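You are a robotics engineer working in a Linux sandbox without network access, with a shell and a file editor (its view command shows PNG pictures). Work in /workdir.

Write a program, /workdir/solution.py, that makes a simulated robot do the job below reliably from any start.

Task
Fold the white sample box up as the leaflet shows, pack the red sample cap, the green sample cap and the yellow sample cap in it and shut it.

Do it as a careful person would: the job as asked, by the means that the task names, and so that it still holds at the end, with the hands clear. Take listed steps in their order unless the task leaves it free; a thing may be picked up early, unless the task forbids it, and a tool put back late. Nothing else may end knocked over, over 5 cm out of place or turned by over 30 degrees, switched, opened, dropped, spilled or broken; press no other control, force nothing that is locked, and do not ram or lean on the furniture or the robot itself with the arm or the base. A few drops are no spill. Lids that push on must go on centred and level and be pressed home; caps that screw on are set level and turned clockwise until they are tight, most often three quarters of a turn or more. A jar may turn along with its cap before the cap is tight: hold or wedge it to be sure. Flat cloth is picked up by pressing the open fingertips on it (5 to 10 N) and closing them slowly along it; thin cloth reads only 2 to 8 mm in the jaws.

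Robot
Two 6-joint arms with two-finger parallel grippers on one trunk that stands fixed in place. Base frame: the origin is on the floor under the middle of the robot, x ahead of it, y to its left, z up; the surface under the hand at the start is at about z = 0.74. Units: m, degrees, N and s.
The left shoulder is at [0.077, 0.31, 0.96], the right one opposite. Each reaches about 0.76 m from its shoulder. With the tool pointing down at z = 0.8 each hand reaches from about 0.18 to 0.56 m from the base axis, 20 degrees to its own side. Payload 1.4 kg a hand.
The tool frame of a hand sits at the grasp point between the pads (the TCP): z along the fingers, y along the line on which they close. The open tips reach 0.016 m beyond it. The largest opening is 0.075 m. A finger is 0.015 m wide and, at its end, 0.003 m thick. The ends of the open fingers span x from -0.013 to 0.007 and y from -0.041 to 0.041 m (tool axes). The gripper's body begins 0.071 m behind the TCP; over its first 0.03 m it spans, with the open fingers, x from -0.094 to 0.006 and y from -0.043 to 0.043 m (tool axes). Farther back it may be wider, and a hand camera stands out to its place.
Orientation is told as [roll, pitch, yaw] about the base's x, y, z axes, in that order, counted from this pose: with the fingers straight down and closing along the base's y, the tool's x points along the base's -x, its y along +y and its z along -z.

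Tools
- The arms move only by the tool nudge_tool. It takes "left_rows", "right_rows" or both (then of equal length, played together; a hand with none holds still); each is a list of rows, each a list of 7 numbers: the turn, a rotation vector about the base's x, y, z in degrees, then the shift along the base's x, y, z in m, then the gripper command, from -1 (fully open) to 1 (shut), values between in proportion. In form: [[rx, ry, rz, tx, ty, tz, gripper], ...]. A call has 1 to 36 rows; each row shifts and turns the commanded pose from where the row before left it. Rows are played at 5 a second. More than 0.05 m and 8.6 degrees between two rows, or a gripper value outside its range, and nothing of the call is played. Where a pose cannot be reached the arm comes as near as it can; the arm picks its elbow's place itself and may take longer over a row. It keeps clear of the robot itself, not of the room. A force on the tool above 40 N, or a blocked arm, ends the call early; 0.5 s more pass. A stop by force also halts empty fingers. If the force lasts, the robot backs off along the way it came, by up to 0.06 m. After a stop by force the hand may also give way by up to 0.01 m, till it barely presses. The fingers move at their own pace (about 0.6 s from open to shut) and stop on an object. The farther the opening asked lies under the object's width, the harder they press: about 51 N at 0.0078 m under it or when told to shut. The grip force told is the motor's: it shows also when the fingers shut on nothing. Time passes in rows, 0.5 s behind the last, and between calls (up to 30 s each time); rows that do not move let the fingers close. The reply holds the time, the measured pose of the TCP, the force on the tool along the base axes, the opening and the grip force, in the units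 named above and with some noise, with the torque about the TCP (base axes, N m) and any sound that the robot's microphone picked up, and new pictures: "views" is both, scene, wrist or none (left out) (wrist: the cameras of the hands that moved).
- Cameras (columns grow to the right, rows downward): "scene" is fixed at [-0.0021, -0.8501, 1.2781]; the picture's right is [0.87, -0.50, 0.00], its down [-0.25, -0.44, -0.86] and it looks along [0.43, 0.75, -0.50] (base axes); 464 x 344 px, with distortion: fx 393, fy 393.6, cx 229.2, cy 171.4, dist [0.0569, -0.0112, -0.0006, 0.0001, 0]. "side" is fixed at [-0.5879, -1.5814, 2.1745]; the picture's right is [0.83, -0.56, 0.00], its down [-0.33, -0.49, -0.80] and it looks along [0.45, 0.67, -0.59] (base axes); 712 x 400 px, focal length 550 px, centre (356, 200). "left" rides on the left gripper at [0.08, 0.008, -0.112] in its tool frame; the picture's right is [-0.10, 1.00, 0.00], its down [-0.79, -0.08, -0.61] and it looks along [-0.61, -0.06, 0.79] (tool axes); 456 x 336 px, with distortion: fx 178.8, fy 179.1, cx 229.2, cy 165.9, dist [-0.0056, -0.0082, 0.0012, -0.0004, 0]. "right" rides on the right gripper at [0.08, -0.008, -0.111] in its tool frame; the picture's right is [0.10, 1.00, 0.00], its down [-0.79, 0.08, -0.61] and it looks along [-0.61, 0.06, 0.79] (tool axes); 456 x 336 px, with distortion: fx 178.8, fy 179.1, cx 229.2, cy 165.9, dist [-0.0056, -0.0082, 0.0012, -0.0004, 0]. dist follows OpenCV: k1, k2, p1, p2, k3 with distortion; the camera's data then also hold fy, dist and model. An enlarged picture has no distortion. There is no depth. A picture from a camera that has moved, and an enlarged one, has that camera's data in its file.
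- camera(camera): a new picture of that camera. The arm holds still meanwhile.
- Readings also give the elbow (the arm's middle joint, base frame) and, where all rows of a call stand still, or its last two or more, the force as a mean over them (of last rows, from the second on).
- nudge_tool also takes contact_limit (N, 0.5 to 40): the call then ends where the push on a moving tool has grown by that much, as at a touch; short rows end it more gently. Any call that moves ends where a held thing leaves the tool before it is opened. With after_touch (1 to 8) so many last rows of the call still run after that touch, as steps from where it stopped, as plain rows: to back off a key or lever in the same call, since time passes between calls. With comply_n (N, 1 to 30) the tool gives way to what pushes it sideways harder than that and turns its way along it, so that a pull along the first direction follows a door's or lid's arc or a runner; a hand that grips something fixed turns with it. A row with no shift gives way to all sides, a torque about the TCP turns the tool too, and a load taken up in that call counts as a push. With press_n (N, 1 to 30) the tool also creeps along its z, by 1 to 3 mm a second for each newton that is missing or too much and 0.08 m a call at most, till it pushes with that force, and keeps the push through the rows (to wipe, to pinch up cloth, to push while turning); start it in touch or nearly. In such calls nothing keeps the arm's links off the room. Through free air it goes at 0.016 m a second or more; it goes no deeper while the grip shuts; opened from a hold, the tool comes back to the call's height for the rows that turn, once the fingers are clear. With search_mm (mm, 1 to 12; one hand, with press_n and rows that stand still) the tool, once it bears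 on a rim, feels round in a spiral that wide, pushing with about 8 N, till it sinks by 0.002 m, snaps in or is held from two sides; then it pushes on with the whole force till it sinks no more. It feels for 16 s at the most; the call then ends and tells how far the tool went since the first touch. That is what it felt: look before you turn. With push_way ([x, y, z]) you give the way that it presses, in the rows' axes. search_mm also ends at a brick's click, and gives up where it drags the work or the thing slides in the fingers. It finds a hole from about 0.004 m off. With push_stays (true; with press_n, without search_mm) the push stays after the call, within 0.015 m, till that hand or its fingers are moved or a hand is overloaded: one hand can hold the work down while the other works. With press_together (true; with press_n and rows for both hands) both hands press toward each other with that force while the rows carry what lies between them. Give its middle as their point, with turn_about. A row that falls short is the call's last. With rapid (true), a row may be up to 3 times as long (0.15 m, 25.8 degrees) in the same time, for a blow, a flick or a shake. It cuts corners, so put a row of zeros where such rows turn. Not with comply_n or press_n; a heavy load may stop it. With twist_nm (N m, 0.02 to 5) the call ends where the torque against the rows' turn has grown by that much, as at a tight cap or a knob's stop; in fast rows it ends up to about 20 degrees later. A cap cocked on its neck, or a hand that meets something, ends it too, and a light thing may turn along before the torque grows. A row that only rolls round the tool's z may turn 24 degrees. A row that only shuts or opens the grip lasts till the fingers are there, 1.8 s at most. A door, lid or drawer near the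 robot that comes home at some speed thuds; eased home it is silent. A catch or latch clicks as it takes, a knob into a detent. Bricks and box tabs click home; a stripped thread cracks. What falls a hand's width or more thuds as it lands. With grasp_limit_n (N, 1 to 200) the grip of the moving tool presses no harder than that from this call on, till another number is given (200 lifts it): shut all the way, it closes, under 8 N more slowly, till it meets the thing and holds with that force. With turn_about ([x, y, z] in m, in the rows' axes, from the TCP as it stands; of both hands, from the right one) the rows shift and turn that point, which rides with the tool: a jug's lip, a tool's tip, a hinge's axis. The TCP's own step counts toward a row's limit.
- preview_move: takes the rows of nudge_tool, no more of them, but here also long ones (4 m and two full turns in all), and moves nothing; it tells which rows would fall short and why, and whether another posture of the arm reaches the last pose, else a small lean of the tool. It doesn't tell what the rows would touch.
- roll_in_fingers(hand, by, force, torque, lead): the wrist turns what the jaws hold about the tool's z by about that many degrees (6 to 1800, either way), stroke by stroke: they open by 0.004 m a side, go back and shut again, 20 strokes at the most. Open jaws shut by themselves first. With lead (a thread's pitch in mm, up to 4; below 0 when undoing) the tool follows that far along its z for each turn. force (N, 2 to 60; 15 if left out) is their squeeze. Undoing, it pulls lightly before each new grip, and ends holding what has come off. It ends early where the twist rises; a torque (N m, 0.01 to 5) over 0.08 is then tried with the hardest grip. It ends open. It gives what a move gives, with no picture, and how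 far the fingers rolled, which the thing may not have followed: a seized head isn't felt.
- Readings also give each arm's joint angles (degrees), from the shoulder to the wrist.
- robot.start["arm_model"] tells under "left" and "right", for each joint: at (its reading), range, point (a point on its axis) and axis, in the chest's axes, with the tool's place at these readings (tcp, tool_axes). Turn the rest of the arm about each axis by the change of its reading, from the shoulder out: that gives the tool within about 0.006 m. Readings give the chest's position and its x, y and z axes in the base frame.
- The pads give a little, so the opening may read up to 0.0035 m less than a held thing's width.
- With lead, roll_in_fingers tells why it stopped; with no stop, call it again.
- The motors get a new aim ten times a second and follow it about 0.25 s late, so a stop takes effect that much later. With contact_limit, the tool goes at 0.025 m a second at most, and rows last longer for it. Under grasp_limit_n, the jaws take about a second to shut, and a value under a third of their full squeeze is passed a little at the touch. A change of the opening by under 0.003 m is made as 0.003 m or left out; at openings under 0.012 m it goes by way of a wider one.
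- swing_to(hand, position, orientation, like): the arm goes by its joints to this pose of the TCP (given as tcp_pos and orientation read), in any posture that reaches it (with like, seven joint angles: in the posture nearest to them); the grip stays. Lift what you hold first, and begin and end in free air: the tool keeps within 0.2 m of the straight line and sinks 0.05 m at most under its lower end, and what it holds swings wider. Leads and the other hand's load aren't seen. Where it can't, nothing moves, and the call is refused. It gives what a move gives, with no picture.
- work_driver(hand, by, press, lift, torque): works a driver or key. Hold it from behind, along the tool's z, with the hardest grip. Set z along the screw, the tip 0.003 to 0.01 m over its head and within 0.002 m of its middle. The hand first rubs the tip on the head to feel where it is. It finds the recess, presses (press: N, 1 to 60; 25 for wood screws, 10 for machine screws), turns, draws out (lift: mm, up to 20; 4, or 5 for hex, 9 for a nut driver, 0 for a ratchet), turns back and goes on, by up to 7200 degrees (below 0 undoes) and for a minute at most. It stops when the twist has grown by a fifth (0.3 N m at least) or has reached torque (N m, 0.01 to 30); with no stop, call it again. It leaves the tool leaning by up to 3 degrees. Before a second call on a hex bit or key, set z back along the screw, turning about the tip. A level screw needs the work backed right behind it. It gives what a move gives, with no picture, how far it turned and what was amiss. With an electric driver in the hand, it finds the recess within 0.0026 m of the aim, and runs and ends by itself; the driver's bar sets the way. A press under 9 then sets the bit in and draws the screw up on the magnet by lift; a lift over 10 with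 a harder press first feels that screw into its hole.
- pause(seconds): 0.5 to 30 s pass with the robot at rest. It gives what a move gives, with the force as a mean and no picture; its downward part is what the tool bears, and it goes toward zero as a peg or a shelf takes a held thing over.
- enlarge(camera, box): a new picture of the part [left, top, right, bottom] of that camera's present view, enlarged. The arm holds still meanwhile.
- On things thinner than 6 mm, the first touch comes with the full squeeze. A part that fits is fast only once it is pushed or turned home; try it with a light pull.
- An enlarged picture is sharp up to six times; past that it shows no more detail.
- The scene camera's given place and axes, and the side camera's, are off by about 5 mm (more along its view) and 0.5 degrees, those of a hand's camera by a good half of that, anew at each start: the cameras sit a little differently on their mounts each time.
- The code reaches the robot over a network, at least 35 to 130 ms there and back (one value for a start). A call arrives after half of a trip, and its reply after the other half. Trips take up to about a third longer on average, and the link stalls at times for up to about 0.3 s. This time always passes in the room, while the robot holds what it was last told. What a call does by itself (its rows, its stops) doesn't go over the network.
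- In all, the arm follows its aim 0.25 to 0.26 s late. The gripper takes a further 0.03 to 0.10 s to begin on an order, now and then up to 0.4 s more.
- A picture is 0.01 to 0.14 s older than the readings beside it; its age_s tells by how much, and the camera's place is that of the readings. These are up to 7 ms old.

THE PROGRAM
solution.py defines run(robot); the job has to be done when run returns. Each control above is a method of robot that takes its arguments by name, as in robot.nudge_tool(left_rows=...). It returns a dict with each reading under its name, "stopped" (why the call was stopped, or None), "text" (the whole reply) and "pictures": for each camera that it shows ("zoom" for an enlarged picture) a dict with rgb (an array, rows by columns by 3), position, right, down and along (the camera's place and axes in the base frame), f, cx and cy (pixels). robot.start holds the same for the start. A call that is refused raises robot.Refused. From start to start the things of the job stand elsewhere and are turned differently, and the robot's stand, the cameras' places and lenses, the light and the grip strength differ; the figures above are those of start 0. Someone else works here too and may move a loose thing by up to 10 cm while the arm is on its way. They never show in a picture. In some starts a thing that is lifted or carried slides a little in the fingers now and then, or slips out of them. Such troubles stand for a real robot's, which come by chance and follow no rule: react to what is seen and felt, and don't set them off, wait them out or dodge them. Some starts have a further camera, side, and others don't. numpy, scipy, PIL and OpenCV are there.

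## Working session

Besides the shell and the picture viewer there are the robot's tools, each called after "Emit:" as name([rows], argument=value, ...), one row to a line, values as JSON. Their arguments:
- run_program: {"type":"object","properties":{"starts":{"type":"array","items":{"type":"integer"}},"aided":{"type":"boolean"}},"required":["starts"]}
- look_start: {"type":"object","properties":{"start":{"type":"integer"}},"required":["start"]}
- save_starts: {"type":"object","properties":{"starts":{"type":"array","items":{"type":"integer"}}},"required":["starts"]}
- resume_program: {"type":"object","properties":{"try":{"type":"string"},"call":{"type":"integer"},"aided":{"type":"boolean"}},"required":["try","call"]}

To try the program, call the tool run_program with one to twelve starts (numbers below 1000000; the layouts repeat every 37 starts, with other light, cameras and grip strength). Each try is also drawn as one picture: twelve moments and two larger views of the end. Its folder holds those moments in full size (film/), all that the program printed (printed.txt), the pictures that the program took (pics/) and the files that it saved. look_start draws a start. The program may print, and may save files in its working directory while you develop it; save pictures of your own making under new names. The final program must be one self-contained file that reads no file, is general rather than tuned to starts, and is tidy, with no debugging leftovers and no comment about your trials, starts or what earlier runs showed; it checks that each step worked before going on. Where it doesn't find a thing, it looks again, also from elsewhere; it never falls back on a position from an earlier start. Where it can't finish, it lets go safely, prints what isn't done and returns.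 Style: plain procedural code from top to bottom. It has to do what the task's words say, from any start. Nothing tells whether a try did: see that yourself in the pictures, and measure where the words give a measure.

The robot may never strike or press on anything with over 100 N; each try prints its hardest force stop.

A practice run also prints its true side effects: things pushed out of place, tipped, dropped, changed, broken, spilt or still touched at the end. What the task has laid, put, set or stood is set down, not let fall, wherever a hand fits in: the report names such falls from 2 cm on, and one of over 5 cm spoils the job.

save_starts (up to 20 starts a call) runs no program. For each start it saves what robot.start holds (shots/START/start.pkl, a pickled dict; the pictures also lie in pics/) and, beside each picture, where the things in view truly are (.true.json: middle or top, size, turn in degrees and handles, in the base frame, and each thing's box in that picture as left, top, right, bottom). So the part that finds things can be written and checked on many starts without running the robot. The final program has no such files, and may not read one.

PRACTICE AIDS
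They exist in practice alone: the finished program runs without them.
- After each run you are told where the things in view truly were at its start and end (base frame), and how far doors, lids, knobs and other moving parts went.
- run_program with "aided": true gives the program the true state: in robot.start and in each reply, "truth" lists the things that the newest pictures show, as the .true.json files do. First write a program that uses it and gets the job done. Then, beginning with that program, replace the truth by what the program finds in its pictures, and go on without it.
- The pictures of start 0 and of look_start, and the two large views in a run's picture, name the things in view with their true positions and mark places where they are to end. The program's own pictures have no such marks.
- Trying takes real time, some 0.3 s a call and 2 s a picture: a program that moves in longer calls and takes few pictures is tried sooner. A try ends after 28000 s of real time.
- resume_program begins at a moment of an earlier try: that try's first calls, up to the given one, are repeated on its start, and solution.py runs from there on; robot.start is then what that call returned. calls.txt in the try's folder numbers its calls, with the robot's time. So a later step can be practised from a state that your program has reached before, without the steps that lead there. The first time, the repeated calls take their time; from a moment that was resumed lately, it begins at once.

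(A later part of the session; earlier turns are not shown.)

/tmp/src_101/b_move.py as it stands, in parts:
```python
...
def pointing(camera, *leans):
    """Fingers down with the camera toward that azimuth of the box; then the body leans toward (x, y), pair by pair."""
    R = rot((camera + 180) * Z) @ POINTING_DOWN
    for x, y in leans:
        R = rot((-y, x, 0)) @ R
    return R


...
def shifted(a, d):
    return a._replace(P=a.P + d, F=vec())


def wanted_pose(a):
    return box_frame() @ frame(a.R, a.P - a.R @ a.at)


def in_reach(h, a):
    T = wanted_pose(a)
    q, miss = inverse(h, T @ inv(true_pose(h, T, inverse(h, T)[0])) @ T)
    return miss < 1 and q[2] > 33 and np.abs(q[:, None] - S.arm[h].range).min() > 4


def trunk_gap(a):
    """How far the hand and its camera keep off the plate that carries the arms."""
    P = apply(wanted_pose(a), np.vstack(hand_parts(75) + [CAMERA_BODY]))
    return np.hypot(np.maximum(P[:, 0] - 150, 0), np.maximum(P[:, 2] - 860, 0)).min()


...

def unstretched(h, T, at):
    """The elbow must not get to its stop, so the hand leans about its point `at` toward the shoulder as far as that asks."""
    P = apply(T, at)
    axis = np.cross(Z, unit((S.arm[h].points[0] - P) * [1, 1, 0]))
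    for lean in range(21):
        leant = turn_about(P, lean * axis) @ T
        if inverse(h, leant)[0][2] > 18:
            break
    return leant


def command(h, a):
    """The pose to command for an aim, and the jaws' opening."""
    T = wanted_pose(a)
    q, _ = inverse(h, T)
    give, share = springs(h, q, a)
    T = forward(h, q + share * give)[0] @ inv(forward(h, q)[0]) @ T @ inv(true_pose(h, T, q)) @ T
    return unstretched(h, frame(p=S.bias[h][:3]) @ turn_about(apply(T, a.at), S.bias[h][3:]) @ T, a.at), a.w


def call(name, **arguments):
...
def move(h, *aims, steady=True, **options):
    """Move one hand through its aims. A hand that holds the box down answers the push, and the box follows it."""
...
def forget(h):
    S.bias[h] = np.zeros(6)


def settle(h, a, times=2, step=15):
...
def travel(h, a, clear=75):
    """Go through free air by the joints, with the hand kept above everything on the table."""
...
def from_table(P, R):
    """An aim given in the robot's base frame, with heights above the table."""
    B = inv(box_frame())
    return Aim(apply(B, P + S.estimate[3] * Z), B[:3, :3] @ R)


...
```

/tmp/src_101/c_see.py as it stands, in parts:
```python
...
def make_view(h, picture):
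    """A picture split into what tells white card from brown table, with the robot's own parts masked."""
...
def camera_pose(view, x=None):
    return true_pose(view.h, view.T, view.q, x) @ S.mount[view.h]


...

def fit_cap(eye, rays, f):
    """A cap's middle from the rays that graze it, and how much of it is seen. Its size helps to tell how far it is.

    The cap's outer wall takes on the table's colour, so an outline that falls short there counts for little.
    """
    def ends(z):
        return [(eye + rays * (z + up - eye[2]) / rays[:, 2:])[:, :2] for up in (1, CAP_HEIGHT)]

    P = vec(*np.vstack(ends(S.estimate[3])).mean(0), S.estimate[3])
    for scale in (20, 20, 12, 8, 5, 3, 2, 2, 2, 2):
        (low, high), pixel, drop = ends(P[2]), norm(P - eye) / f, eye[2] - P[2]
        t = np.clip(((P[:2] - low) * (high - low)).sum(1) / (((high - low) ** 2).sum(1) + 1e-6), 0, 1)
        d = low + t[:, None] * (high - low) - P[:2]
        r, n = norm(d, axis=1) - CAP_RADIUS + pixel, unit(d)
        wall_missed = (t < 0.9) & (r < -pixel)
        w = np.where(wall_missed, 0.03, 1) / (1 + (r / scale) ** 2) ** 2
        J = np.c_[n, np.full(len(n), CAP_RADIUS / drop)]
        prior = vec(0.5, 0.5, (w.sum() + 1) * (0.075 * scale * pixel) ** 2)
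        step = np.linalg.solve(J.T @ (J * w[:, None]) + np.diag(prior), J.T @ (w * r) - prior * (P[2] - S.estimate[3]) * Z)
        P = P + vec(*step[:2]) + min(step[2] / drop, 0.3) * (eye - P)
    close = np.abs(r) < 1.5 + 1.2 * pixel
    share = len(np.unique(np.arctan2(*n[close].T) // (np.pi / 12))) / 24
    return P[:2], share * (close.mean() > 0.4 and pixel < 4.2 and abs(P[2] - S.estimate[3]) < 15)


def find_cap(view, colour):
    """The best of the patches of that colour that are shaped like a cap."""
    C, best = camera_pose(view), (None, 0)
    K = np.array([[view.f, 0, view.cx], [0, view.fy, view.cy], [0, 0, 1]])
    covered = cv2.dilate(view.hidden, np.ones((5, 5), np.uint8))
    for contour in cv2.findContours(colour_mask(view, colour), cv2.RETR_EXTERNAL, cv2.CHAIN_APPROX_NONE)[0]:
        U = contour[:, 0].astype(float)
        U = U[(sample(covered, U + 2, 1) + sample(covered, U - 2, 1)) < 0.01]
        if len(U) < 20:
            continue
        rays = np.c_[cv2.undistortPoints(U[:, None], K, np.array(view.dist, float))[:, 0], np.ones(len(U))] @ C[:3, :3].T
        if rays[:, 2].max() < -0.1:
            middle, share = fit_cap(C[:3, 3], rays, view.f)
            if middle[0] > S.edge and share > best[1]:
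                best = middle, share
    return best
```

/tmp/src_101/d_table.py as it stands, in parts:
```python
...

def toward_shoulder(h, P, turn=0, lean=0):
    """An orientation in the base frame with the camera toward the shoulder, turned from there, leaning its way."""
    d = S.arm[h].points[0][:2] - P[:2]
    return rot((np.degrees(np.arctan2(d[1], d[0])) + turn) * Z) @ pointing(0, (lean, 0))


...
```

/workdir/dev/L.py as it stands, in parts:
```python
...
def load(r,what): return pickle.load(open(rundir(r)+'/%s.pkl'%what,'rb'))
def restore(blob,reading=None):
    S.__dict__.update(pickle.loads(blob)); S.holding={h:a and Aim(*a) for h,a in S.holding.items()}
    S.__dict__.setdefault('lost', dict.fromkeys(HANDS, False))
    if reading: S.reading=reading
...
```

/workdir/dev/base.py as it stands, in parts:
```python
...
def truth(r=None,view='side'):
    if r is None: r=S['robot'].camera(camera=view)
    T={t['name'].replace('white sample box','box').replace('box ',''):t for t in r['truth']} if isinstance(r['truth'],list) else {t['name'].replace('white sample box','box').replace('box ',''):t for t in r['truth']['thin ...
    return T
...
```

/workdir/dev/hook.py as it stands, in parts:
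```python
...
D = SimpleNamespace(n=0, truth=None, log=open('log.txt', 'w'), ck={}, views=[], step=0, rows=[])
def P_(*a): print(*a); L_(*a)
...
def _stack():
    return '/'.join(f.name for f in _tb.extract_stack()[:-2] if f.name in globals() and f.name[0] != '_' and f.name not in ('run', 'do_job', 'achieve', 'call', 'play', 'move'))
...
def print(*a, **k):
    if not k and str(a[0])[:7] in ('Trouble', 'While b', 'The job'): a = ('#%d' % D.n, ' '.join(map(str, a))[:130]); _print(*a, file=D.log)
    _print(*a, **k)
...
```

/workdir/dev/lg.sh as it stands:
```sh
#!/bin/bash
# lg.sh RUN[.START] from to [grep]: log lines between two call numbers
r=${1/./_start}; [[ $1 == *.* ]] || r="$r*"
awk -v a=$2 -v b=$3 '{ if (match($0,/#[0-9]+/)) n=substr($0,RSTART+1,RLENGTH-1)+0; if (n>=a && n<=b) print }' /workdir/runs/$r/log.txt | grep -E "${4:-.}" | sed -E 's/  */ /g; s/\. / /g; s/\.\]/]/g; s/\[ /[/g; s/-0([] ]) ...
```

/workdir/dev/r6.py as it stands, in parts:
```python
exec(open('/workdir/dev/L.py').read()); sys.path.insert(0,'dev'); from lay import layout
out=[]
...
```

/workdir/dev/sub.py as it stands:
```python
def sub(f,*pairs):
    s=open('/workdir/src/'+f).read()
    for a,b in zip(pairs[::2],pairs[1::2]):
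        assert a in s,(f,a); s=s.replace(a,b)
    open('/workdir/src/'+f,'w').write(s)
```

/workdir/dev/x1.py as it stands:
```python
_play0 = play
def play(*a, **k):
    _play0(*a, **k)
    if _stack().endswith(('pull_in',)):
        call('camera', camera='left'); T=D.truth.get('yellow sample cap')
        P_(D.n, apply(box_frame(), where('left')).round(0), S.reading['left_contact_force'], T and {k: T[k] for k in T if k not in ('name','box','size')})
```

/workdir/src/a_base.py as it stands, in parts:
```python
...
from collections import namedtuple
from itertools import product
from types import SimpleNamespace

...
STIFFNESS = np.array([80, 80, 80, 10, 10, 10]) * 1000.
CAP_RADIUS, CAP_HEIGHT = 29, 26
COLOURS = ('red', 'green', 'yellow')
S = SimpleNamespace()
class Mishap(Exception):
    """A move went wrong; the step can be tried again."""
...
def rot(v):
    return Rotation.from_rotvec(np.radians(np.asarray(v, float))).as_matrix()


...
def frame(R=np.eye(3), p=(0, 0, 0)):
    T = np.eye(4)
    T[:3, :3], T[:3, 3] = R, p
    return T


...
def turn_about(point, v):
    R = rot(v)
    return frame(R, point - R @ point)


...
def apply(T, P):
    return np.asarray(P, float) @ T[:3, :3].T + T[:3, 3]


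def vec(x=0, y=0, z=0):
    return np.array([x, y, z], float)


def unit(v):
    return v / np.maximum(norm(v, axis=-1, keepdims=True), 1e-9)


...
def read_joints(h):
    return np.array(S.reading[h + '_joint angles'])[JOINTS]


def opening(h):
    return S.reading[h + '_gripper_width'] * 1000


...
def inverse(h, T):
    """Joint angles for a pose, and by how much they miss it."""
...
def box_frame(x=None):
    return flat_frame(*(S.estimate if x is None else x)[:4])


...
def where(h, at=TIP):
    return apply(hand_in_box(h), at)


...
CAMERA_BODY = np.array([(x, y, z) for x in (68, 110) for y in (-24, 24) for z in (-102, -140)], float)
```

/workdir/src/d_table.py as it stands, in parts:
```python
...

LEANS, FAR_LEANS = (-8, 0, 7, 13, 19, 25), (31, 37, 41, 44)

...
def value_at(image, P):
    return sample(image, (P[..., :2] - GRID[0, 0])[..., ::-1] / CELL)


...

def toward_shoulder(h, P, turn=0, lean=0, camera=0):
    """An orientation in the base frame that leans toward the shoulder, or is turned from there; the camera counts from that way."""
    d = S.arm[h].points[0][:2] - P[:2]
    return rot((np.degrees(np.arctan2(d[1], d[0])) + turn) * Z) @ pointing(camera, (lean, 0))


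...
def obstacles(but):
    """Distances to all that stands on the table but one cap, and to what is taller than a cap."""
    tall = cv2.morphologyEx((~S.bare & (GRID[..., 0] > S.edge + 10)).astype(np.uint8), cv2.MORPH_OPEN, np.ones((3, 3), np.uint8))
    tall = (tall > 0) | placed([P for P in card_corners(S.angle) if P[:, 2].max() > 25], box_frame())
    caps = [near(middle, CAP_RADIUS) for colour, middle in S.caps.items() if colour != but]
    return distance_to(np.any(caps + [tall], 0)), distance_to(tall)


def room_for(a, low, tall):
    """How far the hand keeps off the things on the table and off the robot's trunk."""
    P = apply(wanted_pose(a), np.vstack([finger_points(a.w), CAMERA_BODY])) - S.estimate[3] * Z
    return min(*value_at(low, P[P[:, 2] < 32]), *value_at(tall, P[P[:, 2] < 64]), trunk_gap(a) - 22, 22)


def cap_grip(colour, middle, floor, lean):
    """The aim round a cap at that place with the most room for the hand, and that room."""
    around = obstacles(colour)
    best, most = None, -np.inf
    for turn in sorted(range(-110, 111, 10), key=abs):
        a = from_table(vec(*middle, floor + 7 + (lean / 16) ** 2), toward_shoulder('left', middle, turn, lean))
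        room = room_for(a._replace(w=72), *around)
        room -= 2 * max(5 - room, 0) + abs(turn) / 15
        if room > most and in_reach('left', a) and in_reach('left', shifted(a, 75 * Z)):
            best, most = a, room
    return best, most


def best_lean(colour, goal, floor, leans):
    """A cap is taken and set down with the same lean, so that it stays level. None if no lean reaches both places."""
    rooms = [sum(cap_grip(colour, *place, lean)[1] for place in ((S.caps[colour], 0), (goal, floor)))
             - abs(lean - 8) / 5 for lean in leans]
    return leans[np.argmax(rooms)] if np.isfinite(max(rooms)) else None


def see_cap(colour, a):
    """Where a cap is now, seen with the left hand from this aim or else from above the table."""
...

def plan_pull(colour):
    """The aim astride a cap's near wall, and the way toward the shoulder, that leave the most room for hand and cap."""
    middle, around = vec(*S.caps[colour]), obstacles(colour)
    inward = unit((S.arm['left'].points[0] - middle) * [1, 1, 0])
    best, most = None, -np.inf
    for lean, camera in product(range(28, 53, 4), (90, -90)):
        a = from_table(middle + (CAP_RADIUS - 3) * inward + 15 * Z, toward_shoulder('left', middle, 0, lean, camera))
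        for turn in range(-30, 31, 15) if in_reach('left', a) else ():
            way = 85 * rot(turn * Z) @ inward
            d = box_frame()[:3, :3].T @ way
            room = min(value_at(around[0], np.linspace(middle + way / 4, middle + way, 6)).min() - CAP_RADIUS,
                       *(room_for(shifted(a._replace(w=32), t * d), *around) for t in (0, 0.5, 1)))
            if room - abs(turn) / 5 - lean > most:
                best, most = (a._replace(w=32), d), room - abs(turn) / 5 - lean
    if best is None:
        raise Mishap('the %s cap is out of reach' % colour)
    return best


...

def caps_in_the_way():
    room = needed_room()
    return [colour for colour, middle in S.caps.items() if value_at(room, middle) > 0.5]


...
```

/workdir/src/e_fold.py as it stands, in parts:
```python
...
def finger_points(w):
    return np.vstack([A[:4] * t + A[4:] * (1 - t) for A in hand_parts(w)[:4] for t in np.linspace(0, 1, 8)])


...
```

Emit:
resume_program(try="098_start16", call=415, aided=true)

```text
start 16: the program ran to its end; ended at 1152 s after 318 calls; force stops 0; side effects: none; picture: runs/106_start16/film.png
truly, at the start (base frame, m): white sample box middle [0.478, -0.183, 0.741], turned 148.0 degrees; red sample cap middle [0.429, 0.175, 0.753], turned 64.0 degrees; white sample box inside top [0.477, -0.184, 0.743], turned 148.0 degrees; green sample cap middle [0.59, 0.108, 0.753], turned 26.0 degrees; yellow sample cap middle [0.749, 0.17, 0.753], turned -100.0 degrees; white paste jar middle [0.385, 0.465, 0.759], turned -90.0 degrees; white sample box right side middle [0.383, -0.123, 0.741], turned to 0.0 degrees (shut 90.0, open 0.0); white sample box right back ear middle [0.321, -0.222, 0.741], turned to 0.0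 degrees (shut 90.0, open 0.0); white sample box right front ear middle [0.446, -0.024, 0.741], turned to -0.0 degrees (shut 90.0, open 0.0); white sample box back wall middle [0.415, -0.282, 0.741], turned to -0.0 degrees (shut 90.0, open 0.0); purple paste jar middle [0.385, 0.295, 0.759], turned -90.0 degrees; white sample box right lid wing middle [0.268, -0.325, 0.741], turned to 0.0 degrees (shut 90.0, open 0.0); white sample box front wall middle [0.541, -0.084, 0.741], turned to -0.0 degrees (shut 90.0, open 0.0); white sample box lid middle [0.356, -0.377, 0.741], turned to -0.0 degrees (shut 90.0, open 0.0); white sample box wall top middle [0.556, -0.059, 0.741], turned to -0.0 degrees (shut 90.0, open 0.0); teal box middle [0.57, 0.38, 0.767], turned -90.0 degrees
truly, at the end (base frame, m): white sample box middle [0.402, -0.027, 0.741], turned 178.0 degrees; red sample cap middle [0.398, -0.069, 0.756], turned -14.0 degrees; white sample box inside top [0.402, -0.029, 0.743], turned 178.0 degrees; green sample cap middle [0.433, -0.006, 0.756], turned 67.0 degrees; yellow sample cap middle [0.695, 0.186, 0.753], turned -111.0 degrees; white sample box wall top middle [0.405, 0.062, 0.793], turned to 82.1 degrees (shut 90.0, open 0.0); white sample box front wall middle [0.405, 0.065, 0.767], turned to 89.5 degrees (shut 90.0, open 0.0); white sample box inner wall middle [0.405, 0.058, 0.768], turned to 97.0 degrees (shut 90.0, open 0.0); white sample box right side middle [0.316, -0.024, 0.767], turned to 91.3 degrees (shut 90.0, open 0.0); white sample box right lid wing middle [0.291, -0.256, 0.742], turned to -0.0 degrees (shut 90.0, open 0.0); white sample box lid flap middle [0.389, -0.363, 0.742], turned to 0.0 degrees (shut 90.0, open 0.0); purple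 paste jar middle [0.385, 0.295, 0.759], turned -90.0 degrees; white sample box lid middle [0.393, -0.256, 0.742], turned to -0.0 degrees (shut 90.0, open 0.0); white sample box right back ear middle [0.341, -0.112, 0.766], turned to 92.2 degrees (shut 90.0, open 0.0); white sample box left side middle [0.488, -0.03, 0.767], turned to 91.3 degrees (shut 90.0, open 0.0); white sample box left lid wing middle [0.495, -0.263, 0.742], turned to 0.0 degrees (shut 90.0, open 0.0)
truly, parts that move: white sample box right side turns from 90 (shut) to 0 (open) degrees: 0 at the start, 0 to 91.3 on the way, 91.3 at the end; white sample box right back ear turns from 90 (shut) to 0 (open) degrees: 0 at the start, 0 to 92.2 on the way, 92.2 at the end; white sample box right front ear turns from 90 (shut) to 0 (open) degrees: -0 at the start, -0 to -0 on the way, -0 at the end; white sample box back wall turns from 90 (shut) to 0 (open) degrees: -0 at the start, -0 to -0 on the way, 0 at the end; white sample box right lid wing turns from 90 (shut) to 0 (open) degrees: 0 at the start, 0 to 0 on the way, -0 at the end; white sample box front wall turns from 90 (shut) to 0 (open) degrees: -0 at the start, -0 to 89.5 on the way, 89.5 at the end; white sample box lid turns from 90 (shut) to 0 (open) degrees: -0 at the start, -0 to -0 on the way, -0 at the end; white sample box wall top turns from 90 (shut) to 0 (open) degrees: -0 at the start, -0 to 82.1 on the way, 82.1 at the end
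423 [736. 202. 760.] [-0.1, 0.3, 1.0] {'centre': [0.749, 0.17, 0.753], 'yaw': -100.0, 'tilt': 0, 'foot_top_z': [0.74, 0.766]}
425 [737. 202. 760.] [-1.2, 0.3, -1.0] {'centre': [0.749, 0.17, 0.753], 'yaw': -100.0, 'tilt': 0, 'foot_top_z': [0.74, 0.766]}
427 [651. 216. 751.] [0.5, -0.3, -1.0] {'centre': [0.751, 0.172, 0.753], 'yaw': -98.0, 'tilt': 0, 'foot_top_z': [0.74, 0.766]}
429 [656. 215. 757.] [0.9, 0.6, 0.1] {'centre': [0.751, 0.172, 0.753], 'yaw': -98.0, 'tilt': 0, 'foot_top_z': [0.74, 0.766]}
431 [651. 216. 796.] [1.0, 0.4, -0.3] {'centre': [0.751, 0.172, 0.753], 'yaw': -98.0, 'tilt': 0, 'foot_top_z': [0.74, 0.766]}
443 [737. 204. 759.] [-3.8, 1.4, 1.3] {'centre': [0.751, 0.172, 0.753], 'yaw': -98.0, 'tilt': 0, 'foot_top_z': [0.74, 0.766]}
445 [738. 204. 759.] [-0.3, -1.0, 0.7] {'centre': [0.748, 0.172, 0.753], 'yaw': -98.0, 'tilt': 0, 'foot_top_z': [0.74, 0.766]}
447 [652. 218. 752.] [0.9, 0.3, -1.0] {'centre': [0.703, 0.183, 0.769], 'yaw': -102.0, 'tilt': 90, 'foot_top_z': [0.737, 0.801]}
449 [657. 217. 758.] [0.7, -0.7, -0.5] {'centre': [0.703, 0.183, 0.769], 'yaw': -102.0, 'tilt': 90, 'foot_top_z': [0.737, 0.801]}
451 [653. 218. 795.] [-1.1, 0.3, -0.2] {'centre': [0.703, 0.183, 0.769], 'yaw': -102.0, 'tilt': 90, 'foot_top_z': [0.737, 0.801]}
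463 [715. 201. 793.] [-0.5, 0.5, 3.3] {'centre': [0.714, 0.181, 0.771], 'yaw': -99.0, 'tilt': 67, 'foot_top_z': [0.737, 0.806]}
465 [719. 201. 798.] [-0.4, -0.5, 5.8] {'centre': [0.713, 0.181, 0.771], 'yaw': -99.0, 'tilt': 70, 'foot_top_z': [0.736, 0.806]}
467 [609. 220. 749.] [1.1, 0.0, -0.2] {'centre': [0.695, 0.186, 0.753], 'yaw': -111.0, 'tilt': 180, 'foot_top_z': [0.74, 0.766]}
469 [612. 219. 753.] [0.7, 0.3, 0.5] {'centre': [0.695, 0.186, 0.753], 'yaw': -111.0, 'tilt': 180, 'foot_top_z': [0.74, 0.766]}
471 [604. 220. 789.] [-0.4, -0.1, -1.0] {'centre': [0.695, 0.186, 0.753], 'yaw': -111.0, 'tilt': 180, 'foot_top_z': [0.74, 0.766]}
#533 Trouble before the yellow cap is packed: the yellow cap is not where it was seen
#625 Trouble before the yellow cap is packed: the yellow cap is not where it was seen
#713 Trouble before the yellow cap is packed: the yellow cap is not where it was seen
17@415 the yellow cap is packed x6: box 417,-13,180 (402,-27,178) rs=90 ls=90 rfe=90 rbe=93 lfe=90 lbe=84 fw=90 wt=82 iw=97
#729 The job is not finished: could not see to it that the yellow cap is packed
calls 733 clock 1152.3
```

```bash
cd /workdir; W=130 dev/lg.sh 106.16 472 533 | grep -E 'CAPS|take_cap' | head -24; cat > dev/r7.py <<'EOF'
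exec(open('/workdir/dev/L.py').read())
src=open('src/c_see.py').read(); i=src.index('def fit_cap'); j=src.index('def find_cap')
exec(src[i:j].replace('return P[:2], share','return P, share'))
for run,ns in (('106.16',None),):
  for v in load(run,'views')[:12]:
    restore(v['S'],v['reading']); p=dict(v['picture']); p['rgb']=cv2.imdecode(p['png'],1)
    w=make_view(v['h'],p); P,sh=find_cap(w,'yellow'); T=v['truth'].get('yellow sample cap')
    if P is not None: print(v['n'],v['stack'][-30:],(P-S.estimate[3]*Z).round(0),round(sh,2),T and T['centre'],T and T['tilt'],(camera_pose(w)[:3,3]-S.estimate[3]*Z).round(0))
EOF
python3 dev/r7.py
```

```text
#474 CAPS yellow [702 212][695 186]
 #475 put_aside/move_cap/take_cap/see_cap/travel l [-289 -224 88] w75 F[-3 0 0]
#477 CAPS yellow [690 212][695 186]
 #478 put_aside/move_cap/take_cap/see_cap/travel l [-273 -226 78] w75 F[1 0 -1]
#480 CAPS
 #481 put_aside/move_cap/take_cap/see_cap/overlook/travel l [143 -226 203] w75 F[0 0 0]
#483 CAPS red [420 -55][398 -69]
 #484 put_aside/move_cap/take_cap/see_cap/overlook/travel l [143 -313 204] w75 F[-1 0 1]
#486 CAPS red [425 -53][398 -69] green [456 13][433 -6]
 #487 put_aside/move_cap/take_cap/see_cap/overlook/travel l [7 -75 190] w75 F[0 -1 0]
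#489 CAPS red [418 -57][398 -69] green [451 8][433 -6]
 #490 put_aside/move_cap/take_cap/see_cap/overlook/travel l [4 -275 188] w75 F[-1 -1 0]
#492 CAPS red [425 -59][398 -69] green [455 8][433 -6] yellow [692 215][695 186]
 #493 put_aside/move_cap/take_cap/settle l [-274 -228 45] w75 F[0 0 0]
 #494 put_aside/move_cap/take_cap/settle l [-279 -228 46] w75 F[-2 1 0]
#496 CAPS yellow [705 210][695 186]
 #497 put_aside/move_cap/take_cap/see_cap/travel l [-290 -222 84] w75 F[1 0 0]
#499 CAPS
 #500 put_aside/move_cap/take_cap/see_cap/overlook/travel l [144 -224 203] w75 F[-1 0 1]
#502 CAPS red [418 -52][398 -69]
 #503 put_aside/move_cap/take_cap/see_cap/overlook/travel l [145 -315 203] w75 F[1 1 -2]
#505 CAPS red [423 -48][398 -69] green [455 15][433 -6]
 #506 put_aside/move_cap/take_cap/see_cap/overlook/travel l [7 -75 189] w75 F[0 -1 0]
#508 CAPS red [418 -57][398 -69] green [451 7][433 -6]
418 side/pull_in/see_cap/take_view [761. 198.  -1.] 1.0 [0.749, 0.17, 0.753] 0 [668. 287. 169.]
434 side/pull_in/see_cap/take_view [760. 200.  -0.] 1.0 [0.751, 0.172, 0.753] 0 [589. 305. 194.]
438 side/pull_in/see_cap/take_view [763. 201.  -1.] 0.96 [0.751, 0.172, 0.753] 0 [671. 291. 172.]
454 side/pull_in/see_cap/take_view [724. 199.   1.] 0.92 [0.703, 0.183, 0.769] 90 [591. 306. 193.]
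457 side/pull_in/see_cap/take_view [717. 201.   0.] 0.79 [0.703, 0.183, 0.769] 90 [651. 291. 180.]
474 side/pull_in/see_cap/take_view [702. 212.  -0.] 1.0 [0.695, 0.186, 0.753] 180 [568. 303. 206.]
477 cap/take_cap/see_cap/take_view [690. 212.  -1.] 0.5 [0.695, 0.186, 0.753] 180 [563. 239. 128.]
492 cap/see_cap/overlook/take_view [692. 215.  -0.] 0.54 [0.695, 0.186, 0.753] 180 [291. 267. 276.]
```

```bash
cd /workdir; cat > /tmp/e.py <<'EOF'
exec(open('/workdir/dev/sub.py').read())
s=open('/workdir/src/d_table.py').read()
i=s.index("def plan_pull("); j=s.index("def caps_in_the_way(")
sub('d_table.py', s[i:j], '''def wall_grip(middle, camera):
    """The aim astride the near wall of a cap at that place, as upright as the reach allows."""
    inward = unit((S.arm['left'].points[0] - middle) * [1, 1, 0])
    for lean in range(0, 53, 3):
        a = from_table(middle + (CAP_RADIUS - 6) * inward + 14 * Z, toward_shoulder('left', middle, 0, lean, camera))
        if in_reach('left', a) and in_reach('left', shifted(a, 50 * Z)):
            return a._replace(w=38)


def plan_pull(colour):
    """The aims at both ends of the way toward the shoulder that leaves the most room for hand and cap."""
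    middle, around = vec(*S.caps[colour]), obstacles(colour)
    inward = unit((S.arm['left'].points[0] - middle) * [1, 1, 0])
    plans = []
    for camera, turn, length in product((90, -90), range(-45, 46, 15), (75, 100, 125)):
        goal = middle + length * rot(turn * Z) @ inward
        ends = wall_grip(middle, camera), wall_grip(goal, camera)
        if all(ends):
            room = min(value_at(around[0], np.linspace(middle, goal, 9)[2:]).min() - CAP_RADIUS,
                       *(room_for(a, *around) for a in ends))
            plans.append((room + (goal - middle) @ inward / 8, *ends, goal[:2]))
    if not plans:
        raise Mishap('the %s cap is out of reach' % colour)
    return max(plans, key=lambda plan: plan[0])[1:]


def pull_in(colour):
    """Take a cap that lies too far off for a grip round it by its near wall, and draw it nearer just above the table."""
    planned, a = S.caps[colour], plan_pull(colour)[0]
    if norm(see_cap(colour, shifted(a, 50 * Z)._replace(w=75)) - planned) > 20:
        return
    a, b, goal = plan_pull(colour)
    travel('left', shifted(a, 50 * Z), clear=30)
    settle('left', shifted(a, 28 * Z))
    move('left', a._replace(F=-1.5 * Z), step=6, wait=1)
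    move('left', a._replace(w=0, F=-0.5 * Z), wait=6, grasp_limit_n=12)
    if 0.5 < opening('left') < 12:
        move('left', shifted(a, 12 * Z)._replace(w=0), step=6)
        forget('left')
        settle('left', shifted(b, 12 * Z)._replace(w=0), step=8)
        move('left', b._replace(w=0), step=4, wait=1)
        a, S.caps[colour] = b, goal
    move('left', a._replace(w=30), wait=4, grasp_limit_n=200)
    move('left', shifted(a, 50 * Z), step=8)
    see_cap(colour, shifted(a, 75 * Z)._replace(w=75))


''')
EOF
python3 /tmp/e.py; sed -i "s/S.reading\['left_contact_force'\], T and.*/S.reading['left_contact_force'], 'w%.1f' % opening('left'), S.reading['left_grasp_force'], T and (T['centre'], T['tilt']))/" dev/x1.py; python3 dev/build.py from=098.16:17 last=17 extra=dev/x1.py
```

```text
resume 098_start16 call 415
```

Emit:
resume_program(try="098_start16", call=415, aided=true)

```text
start 16: the program ran to its end; ended at 973 s after 107 calls; force stops 0; side effects: none; picture: runs/107_start16/film.png
truly, at the start (base frame, m): white sample box middle [0.478, -0.183, 0.741], turned 148.0 degrees; red sample cap middle [0.429, 0.175, 0.753], turned 64.0 degrees; white sample box inside top [0.477, -0.184, 0.743], turned 148.0 degrees; green sample cap middle [0.59, 0.108, 0.753], turned 26.0 degrees; yellow sample cap middle [0.749, 0.17, 0.753], turned -100.0 degrees; white paste jar middle [0.385, 0.465, 0.759], turned -90.0 degrees; white sample box right side middle [0.383, -0.123, 0.741], turned to 0.0 degrees (shut 90.0, open 0.0); white sample box right back ear middle [0.321, -0.222, 0.741], turned to 0.0 degrees (shut 90.0, open 0.0); white sample box right front ear middle [0.446, -0.024, 0.741], turned to -0.0 degrees (shut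 90.0, open 0.0); white sample box back wall middle [0.415, -0.282, 0.741], turned to -0.0 degrees (shut 90.0, open 0.0); purple paste jar middle [0.385, 0.295, 0.759], turned -90.0 degrees; white sample box right lid wing middle [0.268, -0.325, 0.741], turned to 0.0 degrees (shut 90.0, open 0.0); white sample box front wall middle [0.541, -0.084, 0.741], turned to -0.0 degrees (shut 90.0, open 0.0); white sample box lid middle [0.356, -0.377, 0.741], turned to -0.0 degrees (shut 90.0, open 0.0); white sample box wall top middle [0.556, -0.059, 0.741], turned to -0.0 degrees (shut 90.0, open 0.0); teal box middle [0.57, 0.38, 0.767], turned -90.0 degrees
truly, at the end (base frame, m): white sample box middle [0.402, -0.027, 0.741], turned 178.0 degrees; red sample cap middle [0.398, -0.069, 0.756], turned -14.0 degrees; white sample box inside top [0.402, -0.029, 0.743], turned 178.0 degrees; green sample cap middle [0.433, -0.006, 0.756], turned 67.0 degrees; yellow sample cap middle [0.793, 0.211, 0.753], turned -59.0 degrees; white sample box wall top middle [0.405, 0.062, 0.793], turned to 82.1 degrees (shut 90.0, open 0.0); white sample box front wall middle [0.405, 0.065, 0.767], turned to 89.5 degrees (shut 90.0, open 0.0); white sample box inner wall middle [0.405, 0.058, 0.768], turned to 97.0 degrees (shut 90.0, open 0.0); white sample box right side middle [0.316, -0.024, 0.767], turned to 91.3 degrees (shut 90.0, open 0.0); white sample box right lid wing middle [0.291, -0.256, 0.742], turned to -0.0 degrees (shut 90.0, open 0.0); white sample box lid flap middle [0.389, -0.363, 0.742], turned to 0.0 degrees (shut 90.0, open 0.0); purple paste jar middle [0.385, 0.295, 0.759], turned -90.0 degrees; white sample box lid middle [0.393, -0.256, 0.742], turned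 to -0.0 degrees (shut 90.0, open 0.0); white sample box right back ear middle [0.341, -0.112, 0.766], turned to 92.2 degrees (shut 90.0, open 0.0); white sample box left side middle [0.488, -0.03, 0.767], turned to 91.3 degrees (shut 90.0, open 0.0); white sample box left lid wing middle [0.495, -0.263, 0.742], turned to 0.0 degrees (shut 90.0, open 0.0)
truly, parts that move: white sample box right side turns from 90 (shut) to 0 (open) degrees: 0 at the start, 0 to 91.3 on the way, 91.3 at the end; white sample box right back ear turns from 90 (shut) to 0 (open) degrees: 0 at the start, 0 to 92.2 on the way, 92.2 at the end; white sample box right front ear turns from 90 (shut) to 0 (open) degrees: -0 at the start, -0 to -0 on the way, -0 at the end; white sample box back wall turns from 90 (shut) to 0 (open) degrees: -0 at the start, -0 to -0 on the way, 0 at the end; white sample box right lid wing turns from 90 (shut) to 0 (open) degrees: 0 at the start, 0 to 0 on the way, -0 at the end; white sample box front wall turns from 90 (shut) to 0 (open) degrees: -0 at the start, -0 to 89.5 on the way, 89.5 at the end; white sample box lid turns from 90 (shut) to 0 (open) degrees: -0 at the start, -0 to -0 on the way, -0 at the end; white sample box wall top turns from 90 (shut) to 0 (open) degrees: -0 at the start, -0 to 82.1 on the way, 82.1 at the end
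423 [732. 202. 757.] [-2.8, -0.5, 4.0] w38.0 0.1 ([0.749, 0.17, 0.753], 0)
425 [737. 203. 758.] [2.0, 0.1, -0.7] w6.1 0.0 ([0.745, 0.19, 0.772], 81)
427 [735. 203. 762.] [0.4, -0.3, -1.0] w0.0 10.0 ([0.793, 0.211, 0.753], 0)
431 [614. 219. 758.] [-1.9, 1.3, 0.0] w0.0 10.1 ([0.793, 0.211, 0.753], 0)
433 [614. 219. 758.] [-0.3, 0.3, 0.0] w30.0 0.0 ([0.793, 0.211, 0.753], 0)
435 [612. 220. 801.] [0.1, -0.5, -0.9] w38.0 0.0 ([0.793, 0.211, 0.753], 0)
#438 Trouble before the yellow cap is packed: the yellow cap is out of reach
#454 Trouble before the yellow cap is packed: the yellow cap is out of reach
#470 Trouble before the yellow cap is packed: the yellow cap is out of reach
#486 Trouble before the yellow cap is packed: the yellow cap is out of reach
#502 Trouble before the yellow cap is packed: the yellow cap is out of reach
17@415 the yellow cap is packed x6: box 417,-13,180 (402,-27,178) rs=90 ls=90 rfe=90 rbe=93 lfe=90 lbe=84 fw=90 wt=82 iw=97
#518 The job is not finished: could not see to it that the yellow cap is packed
calls 522 clock 973.0
```

```bash
cd /workdir; cat > /tmp/e.py <<'EOF'
exec(open('/workdir/dev/sub.py').read())
s=open('/workdir/src/d_table.py').read()
i=s.index("def wall_grip("); j=s.index("def caps_in_the_way(")
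k=s.index("def room_for("); l=s.index("def best_lean(")
sub('d_table.py', s[i:j], '',
s[k:l], '''def cap_grip(colour, middle, floor, lean):
    """The aim round a cap at that place with the most room for the hand, and that room.

    The camera under the hand allows no more than MOST_LEAN; for what is asked beyond, the cap is taken short of its middle.
    """
    low, tall = obstacles(colour)
    best, most = None, -np.inf
    short, lean = max(lean - MOST_LEAN, 0), min(lean, MOST_LEAN)
    for turn in sorted(range(-110, 111, 10), key=abs):
        R = toward_shoulder('left', middle, turn, lean)
        a = from_table(vec(*middle, floor + 7 + (lean / 16) ** 2) + short * unit(R[:, 0] * [1, 1, 0]), R)
        P = apply(wanted_pose(a), np.vstack([finger_points(72), CAMERA_BODY])) - S.estimate[3] * Z
        room = min(value_at(low, P[P[:, 2] < 32]).min(), value_at(tall, P[P[:, 2] < 64]).min(), trunk_gap(a) - 22, 22)
        room -= 2 * max(5 - room, 0) + abs(turn) / 15
        if room > most and all(in_reach('left', shifted(a, z * Z), 33 if lean < 44 else 21) for z in (0, 75)):
            best, most = a, room
    return best, most


''',
'''             - abs(lean - 8) / 5 for lean in leans]''','''             - abs(lean - 8) / 5 - 2 * max(lean - 44, 0) for lean in leans]''',
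'LEANS, FAR_LEANS = (-8, 0, 7, 13, 19, 25), (31, 37, 41, 44)','LEANS, FAR_LEANS, MOST_LEAN = (-8, 0, 7, 13, 19, 25), (31, 37, 41, 44, 47, 50, 52, 54, 57, 60, 64), 54',
'''def toward_shoulder(h, P, turn=0, lean=0, camera=0):
    """An orientation in the base frame that leans toward the shoulder, or is turned from there; the camera counts from that way."""''',
'''def toward_shoulder(h, P, turn=0, lean=0):
    """An orientation in the base frame with the camera toward the shoulder, turned from there, leaning its way."""''',
'''+ turn) * Z) @ pointing(camera, (lean, 0))''','''+ turn) * Z) @ pointing(0, (lean, 0))''',
'''        pull_in(colour)''','''        raise Mishap('the %s cap is out of reach' % colour)''')
sub('a_base.py','from itertools import product\n','')
sub('b_move.py','def in_reach(h, a):','def in_reach(h, a, elbow=33):','q[2] > 33 and','q[2] > elbow and')
EOF
python3 /tmp/e.py; cat > dev/x1.py <<'EOF'
_play0 = play
def play(*a, **k):
    _play0(*a, **k)
    if _stack().endswith(('take_cap',)):
        call('camera', camera='left'); T=D.truth.get('yellow sample cap')
        P_(D.n, apply(box_frame(), where('left')).round(0), S.caps['yellow'].round(0), read_joints('left')[2], S.reading['left_orientation'], S.reading['left_contact_force'], 'w%.1f' % opening('left'), T and (T['centre'], T['tilt']))
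EOF
python3 dev/build.py from=098.16:17 last=17 extra=dev/x1.py
```

```text
resume 098_start16 call 415
```

Emit:
resume_program(try="098_start16", call=415, aided=true)

```text
start 16: the program ran to its end; ended at 723 s after 45 calls; force stops 0; side effects: none; picture: runs/108_start16/film.png
truly, at the start (base frame, m): white sample box middle [0.478, -0.183, 0.741], turned 148.0 degrees; red sample cap middle [0.429, 0.175, 0.753], turned 64.0 degrees; white sample box inside top [0.477, -0.184, 0.743], turned 148.0 degrees; green sample cap middle [0.59, 0.108, 0.753], turned 26.0 degrees; yellow sample cap middle [0.749, 0.17, 0.753], turned -100.0 degrees; white paste jar middle [0.385, 0.465, 0.759], turned -90.0 degrees; white sample box right side middle [0.383, -0.123, 0.741], turned to 0.0 degrees (shut 90.0, open 0.0); white sample box right back ear middle [0.321, -0.222, 0.741], turned to 0.0 degrees (shut 90.0, open 0.0); white sample box right front ear middle [0.446, -0.024, 0.741], turned to -0.0 degrees (shut 90.0, open 0.0); white sample box back wall middle [0.415, -0.282, 0.741], turned to -0.0 degrees (shut 90.0, open 0.0); purple paste jar middle [0.385, 0.295, 0.759], turned -90.0 degrees; white sample box right lid wing middle [0.268, -0.325, 0.741], turned to 0.0 degrees (shut 90.0, open 0.0); white sample box front wall middle [0.541, -0.084, 0.741], turned to -0.0 degrees (shut 90.0, open 0.0); white sample box lid middle [0.356, -0.377, 0.741], turned to -0.0 degrees (shut 90.0, open 0.0); white sample box wall top middle [0.556, -0.059, 0.741], turned to -0.0 degrees (shut 90.0, open 0.0); teal box middle [0.57, 0.38, 0.767], turned -90.0 degrees
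truly, at the end (base frame, m): white sample box middle [0.402, -0.027, 0.741], turned 178.0 degrees; red sample cap middle [0.398, -0.069, 0.756], turned -14.0 degrees; white sample box inside top [0.402, -0.029, 0.743], turned 178.0 degrees; green sample cap middle [0.433, -0.006, 0.756], turned 67.0 degrees; yellow sample cap middle [0.367, -0.004, 0.756], turned -52.0 degrees; white sample box right side middle [0.316, -0.024, 0.767], turned to 91.3 degrees (shut 90.0, open 0.0); white sample box wall top middle [0.405, 0.062, 0.793], turned to 82.1 degrees (shut 90.0, open 0.0); white sample box inner wall middle [0.405, 0.058, 0.768], turned to 97.0 degrees (shut 90.0, open 0.0); white sample box front wall middle [0.405, 0.065, 0.767], turned to 89.5 degrees (shut 90.0, open 0.0); white sample box right back ear middle [0.341, -0.112, 0.766], turned to 92.2 degrees (shut 90.0, open 0.0); white sample box left side middle [0.488, -0.03, 0.767], turned to 91.3 degrees (shut 90.0, open 0.0); white sample box left back ear middle [0.456, -0.12, 0.766], turned to 84.5 degrees (shut 90.0, open 0.0); white sample box back wall middle [0.397, -0.144, 0.742], turned to 0.0 degrees (shut 90.0, open 0.0); white sample box lid flap middle [0.389, -0.363, 0.742], turned to 0.0 degrees (shut 90.0, open 0.0); white sample box right lid wing middle [0.291, -0.256, 0.742], turned to -0.0 degrees (shut 90.0, open 0.0); white sample box lid middle [0.393, -0.256, 0.742], turned to -0.0 degrees (shut 90.0, open 0.0)
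truly, parts that move: white sample box right side turns from 90 (shut) to 0 (open) degrees: 0 at the start, 0 to 91.3 on the way, 91.3 at the end; white sample box right back ear turns from 90 (shut) to 0 (open) degrees: 0 at the start, 0 to 92.2 on the way, 92.2 at the end; white sample box right front ear turns from 90 (shut) to 0 (open) degrees: -0 at the start, -0 to -0 on the way, -0 at the end; white sample box back wall turns from 90 (shut) to 0 (open) degrees: -0 at the start, -0 to -0 on the way, 0 at the end; white sample box right lid wing turns from 90 (shut) to 0 (open) degrees: 0 at the start, 0 to 0 on the way, -0 at the end; white sample box front wall turns from 90 (shut) to 0 (open) degrees: -0 at the start, -0 to 89.5 on the way, 89.5 at the end; white sample box lid turns from 90 (shut) to 0 (open) degrees: -0 at the start, -0 to -0 on the way, -0 at the end; white sample box wall top turns from 90 (shut) to 0 (open) degrees: -0 at the start, -0 to 82.1 on the way, 82.1 at the end
424 [779. 193. 798.] [769. 196.] 15.3 [3.2, -56.6, -14.9] [-1.1, 0.1, 2.8] w75.0 ([0.749, 0.17, 0.753], 0)
426 [768. 193. 777.] [769. 196.] 15.6 [2.4, -52.9, -14.4] [-0.3, -1.1, 0.6] w56.8 ([0.765, 0.164, 0.783], 4)
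445 [529. 234. 754.] [528. 234.] 61.4 [-1.8, -5.0, -52.8] [-0.9, -0.2, 0.7] w74.9 ([0.519, 0.214, 0.753], 0)
447 [528. 234. 752.] [528. 234.] 61.6 [-2.1, -5.0, -52.9] [0.4, 0.3, 0.7] w56.6 ([0.52, 0.215, 0.753], 0)
17@415 the yellow cap is packed x2: box 419,-13,180 (402,-27,178) rs=90 ls=90 rfe=90 rbe=94 lfe=90 lbe=85 fw=90 wt=82 iw=97
calls 460 clock 722.7
```

```bash
cd /workdir; W=170 dev/lg.sh 108.16 416 432 | head -24; cat > /tmp/r.py <<'EOF'
exec(open('/workdir/dev/L.py').read())
V=load('108.16','views'); restore(V[0]['S'],V[0]['reading'])
R=load('108.16','rows')
for r,nx in zip(R[:14],R[1:]):
    if r[1]=='nudge_tool':
        T=nx[7]['left'][0]; q,m=inverse('left',T)
        print(r[0],'cmd',T[:3,3].round(0),q.round(1),round(m,1),'read',r[4]['left_tcp_pos'],r[4]['left_joint angles'][1:5], len(r[3]['left_rows']), r[4]['clock'])
EOF
cp /tmp/r.py dev/r8.py; python3 dev/r8.py
```

```text
 #416 put_aside/move_cap/take_cap/see_cap/travel l [-341 -208 83] w75 F[-3 1 0]
#418 CAPS yellow [765 194][749 170]
 #419 put_aside/move_cap/take_cap/settle l [-348 -207 53] w75 F[1 1 0]
 lag l [-2.7 -0.7 -2.5] aim [-350 -208 50]
 #420 put_aside/move_cap/take_cap/settle l [-344 -209 35] w75 F[-1 1 -1]
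 lag l [-6.8 1.4 15.3] aim [-350 -208 50]
#422 CAPS yellow [769 196][749 170]
 #423 put_aside/move_cap/take_cap l [-365 -206 53] w75 F[1 0 3]
424 [779 193 798] [769 196] 15.3 [3.2, -56.6, -14.9] [-1.1, 0.1, 2.8] w75.0 ([0.749, 0.17, 0.753], 0)
 #425 put_aside/move_cap/take_cap l [-353 -206 33] w57 F[0 1 1]
426 [768 193 777] [769 196] 15.6 [2.4, -52.9, -14.4] [-0.3, -1.1, 0.6] w56.8 ([0.765, 0.164, 0.783], 4)
 #427 pack/put_aside/move_cap l [-352 -208 66] w57 F[-1 0 0]
 #428 put_aside/move_cap/bring_cap/travel l [-118 -246 60] w57 F[0 0 0]
 #429 put_aside/move_cap/set_down/settle l [-118 -245 51] w57 F[0 0 1]
 lag l [-2.6 0.7 -0.7] aim [-120 -244 50]
 #430 put_aside/move_cap/set_down/settle l [-121 -246 51] w57 F[-1 1 0]
 lag l [0.4 1.7 -0.3] aim [-120 -244 50]
 #431 put_aside/move_cap/set_down/settle l [-121 -243 27] w57 F[1 0 1]
 lag l [0.2 -1.3 -0.4] aim [-120 -244 26]
 #432 put_aside/move_cap/set_down l [-115 -245 13] w57 F[1 0 0]
416 cmd [740. 173. 830.] [10.8 77.5 27.  23.7 90.1 -2.4] 0.0 read [0.7378, 0.174, 0.8259] [77.0, 0.0, 28.8, 23.0] 14 667.0
419 cmd [746. 173. 792.] [10.6 82.5 26.3 18.5 89.9 -2.5] 0.0 read [0.7446, 0.1724, 0.7955] [80.4, 0.0, 29.9, 16.8] 4 669.6
420 cmd [749. 174. 790.] [10.4 84.8 21.7 21.4 89.6 -2.6] 3.2 read [0.7405, 0.1747, 0.7793] [87.4, 0.0, 17.4, 25.1] 2 670.6
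423 cmd [754. 173. 768.] [10.5 82.6 31.8 12.4 89.8 -2.7] 4.0 read [0.7611, 0.1714, 0.7952] [88.8, 0.0, 15.3, 19.2] 4 673.1
425 cmd [754. 173. 768.] [10.5 82.6 31.8 12.4 89.8 -2.7] 4.0 read [0.7497, 0.1719, 0.7761] [89.5, 0.0, 15.6, 21.9] 7 676.6
427 cmd [756. 172. 822.] [10.4 81.8 22.9 19.4 89.2 -2.5] 0.0 read [0.7489, 0.1732, 0.8083] [81.5, 0.0, 25.1, 19.7] 4 678.1
428 cmd [515. 213. 800.] [ 19.6  33.3 119.4 -16.6 121.1  23.7] 0.0 read [0.5136, 0.2143, 0.8019] [32.7, 0.0, 120.3, -17.4] 17 682.2
429 cmd [515. 213. 792.] [ 19.6  34.6 119.7 -18.2 121.1  23.7] 0.0 read [0.5129, 0.2133, 0.7934] [34.1, 0.0, 120.6, -18.9] 2 683.2
```

```bash
cd /workdir; cat > /tmp/e.py <<'EOF'
exec(open('/workdir/dev/sub.py').read())
s=open('/workdir/src/b_move.py').read()
i=s.index("def unstretched("); j=s.index("def command(")
sub('b_move.py', s[i:j], '''def unstretched(h, T, at):
    """The elbow must keep off its stop, so the hand leans about its point `at` toward the shoulder, or else falls short."""
    P = apply(T, at)
    inward = unit((S.arm[h].points[0] - P) * [1, 1, 0])
    spare = np.clip(MOST_LEAN + 1 - np.degrees(np.arccos(np.clip(-T[2, 2], -1, 1))), 0, 20)
    for more in range(36):
        nearer = frame(p=max(more - spare, 0) * inward) @ turn_about(P, min(more, spare) * np.cross(Z, inward)) @ T
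        q, miss = inverse(h, nearer)
        if q[2] > (25 if miss < 1 else 45):
            break
    return nearer


''')
sub('d_table.py','33 if lean < 44 else 21','33 if lean < 44 else 28','LEANS, FAR_LEANS, MOST_LEAN = (-8, 0, 7, 13, 19, 25), (31, 37, 41, 44, 47, 50, 52, 54, 57, 60, 64), 54','LEANS, FAR_LEANS = (-8, 0, 7, 13, 19, 25), (31, 37, 41, 44, 47, 50, 52, 54, 57, 60, 64, 68)')
sub('a_base.py','CAP_RADIUS, CAP_HEIGHT','MOST_LEAN = 54\nCAP_RADIUS, CAP_HEIGHT')
EOF
python3 /tmp/e.py; grep -n MOST_LEAN src/*; python3 dev/build.py from=098.16:17 last=17 extra=dev/x1.py
```

```text
src/a_base.py:24:MOST_LEAN = 54
src/b_move.py:62:    spare = np.clip(MOST_LEAN + 1 - np.degrees(np.arccos(np.clip(-T[2, 2], -1, 1))), 0, 20)
src/d_table.py:225:    The camera under the hand allows no more than MOST_LEAN; for what is asked beyond, the cap is taken short of its middle.
src/d_table.py:229:    short, lean = max(lean - MOST_LEAN, 0), min(lean, MOST_LEAN)
resume 098_start16 call 415
```

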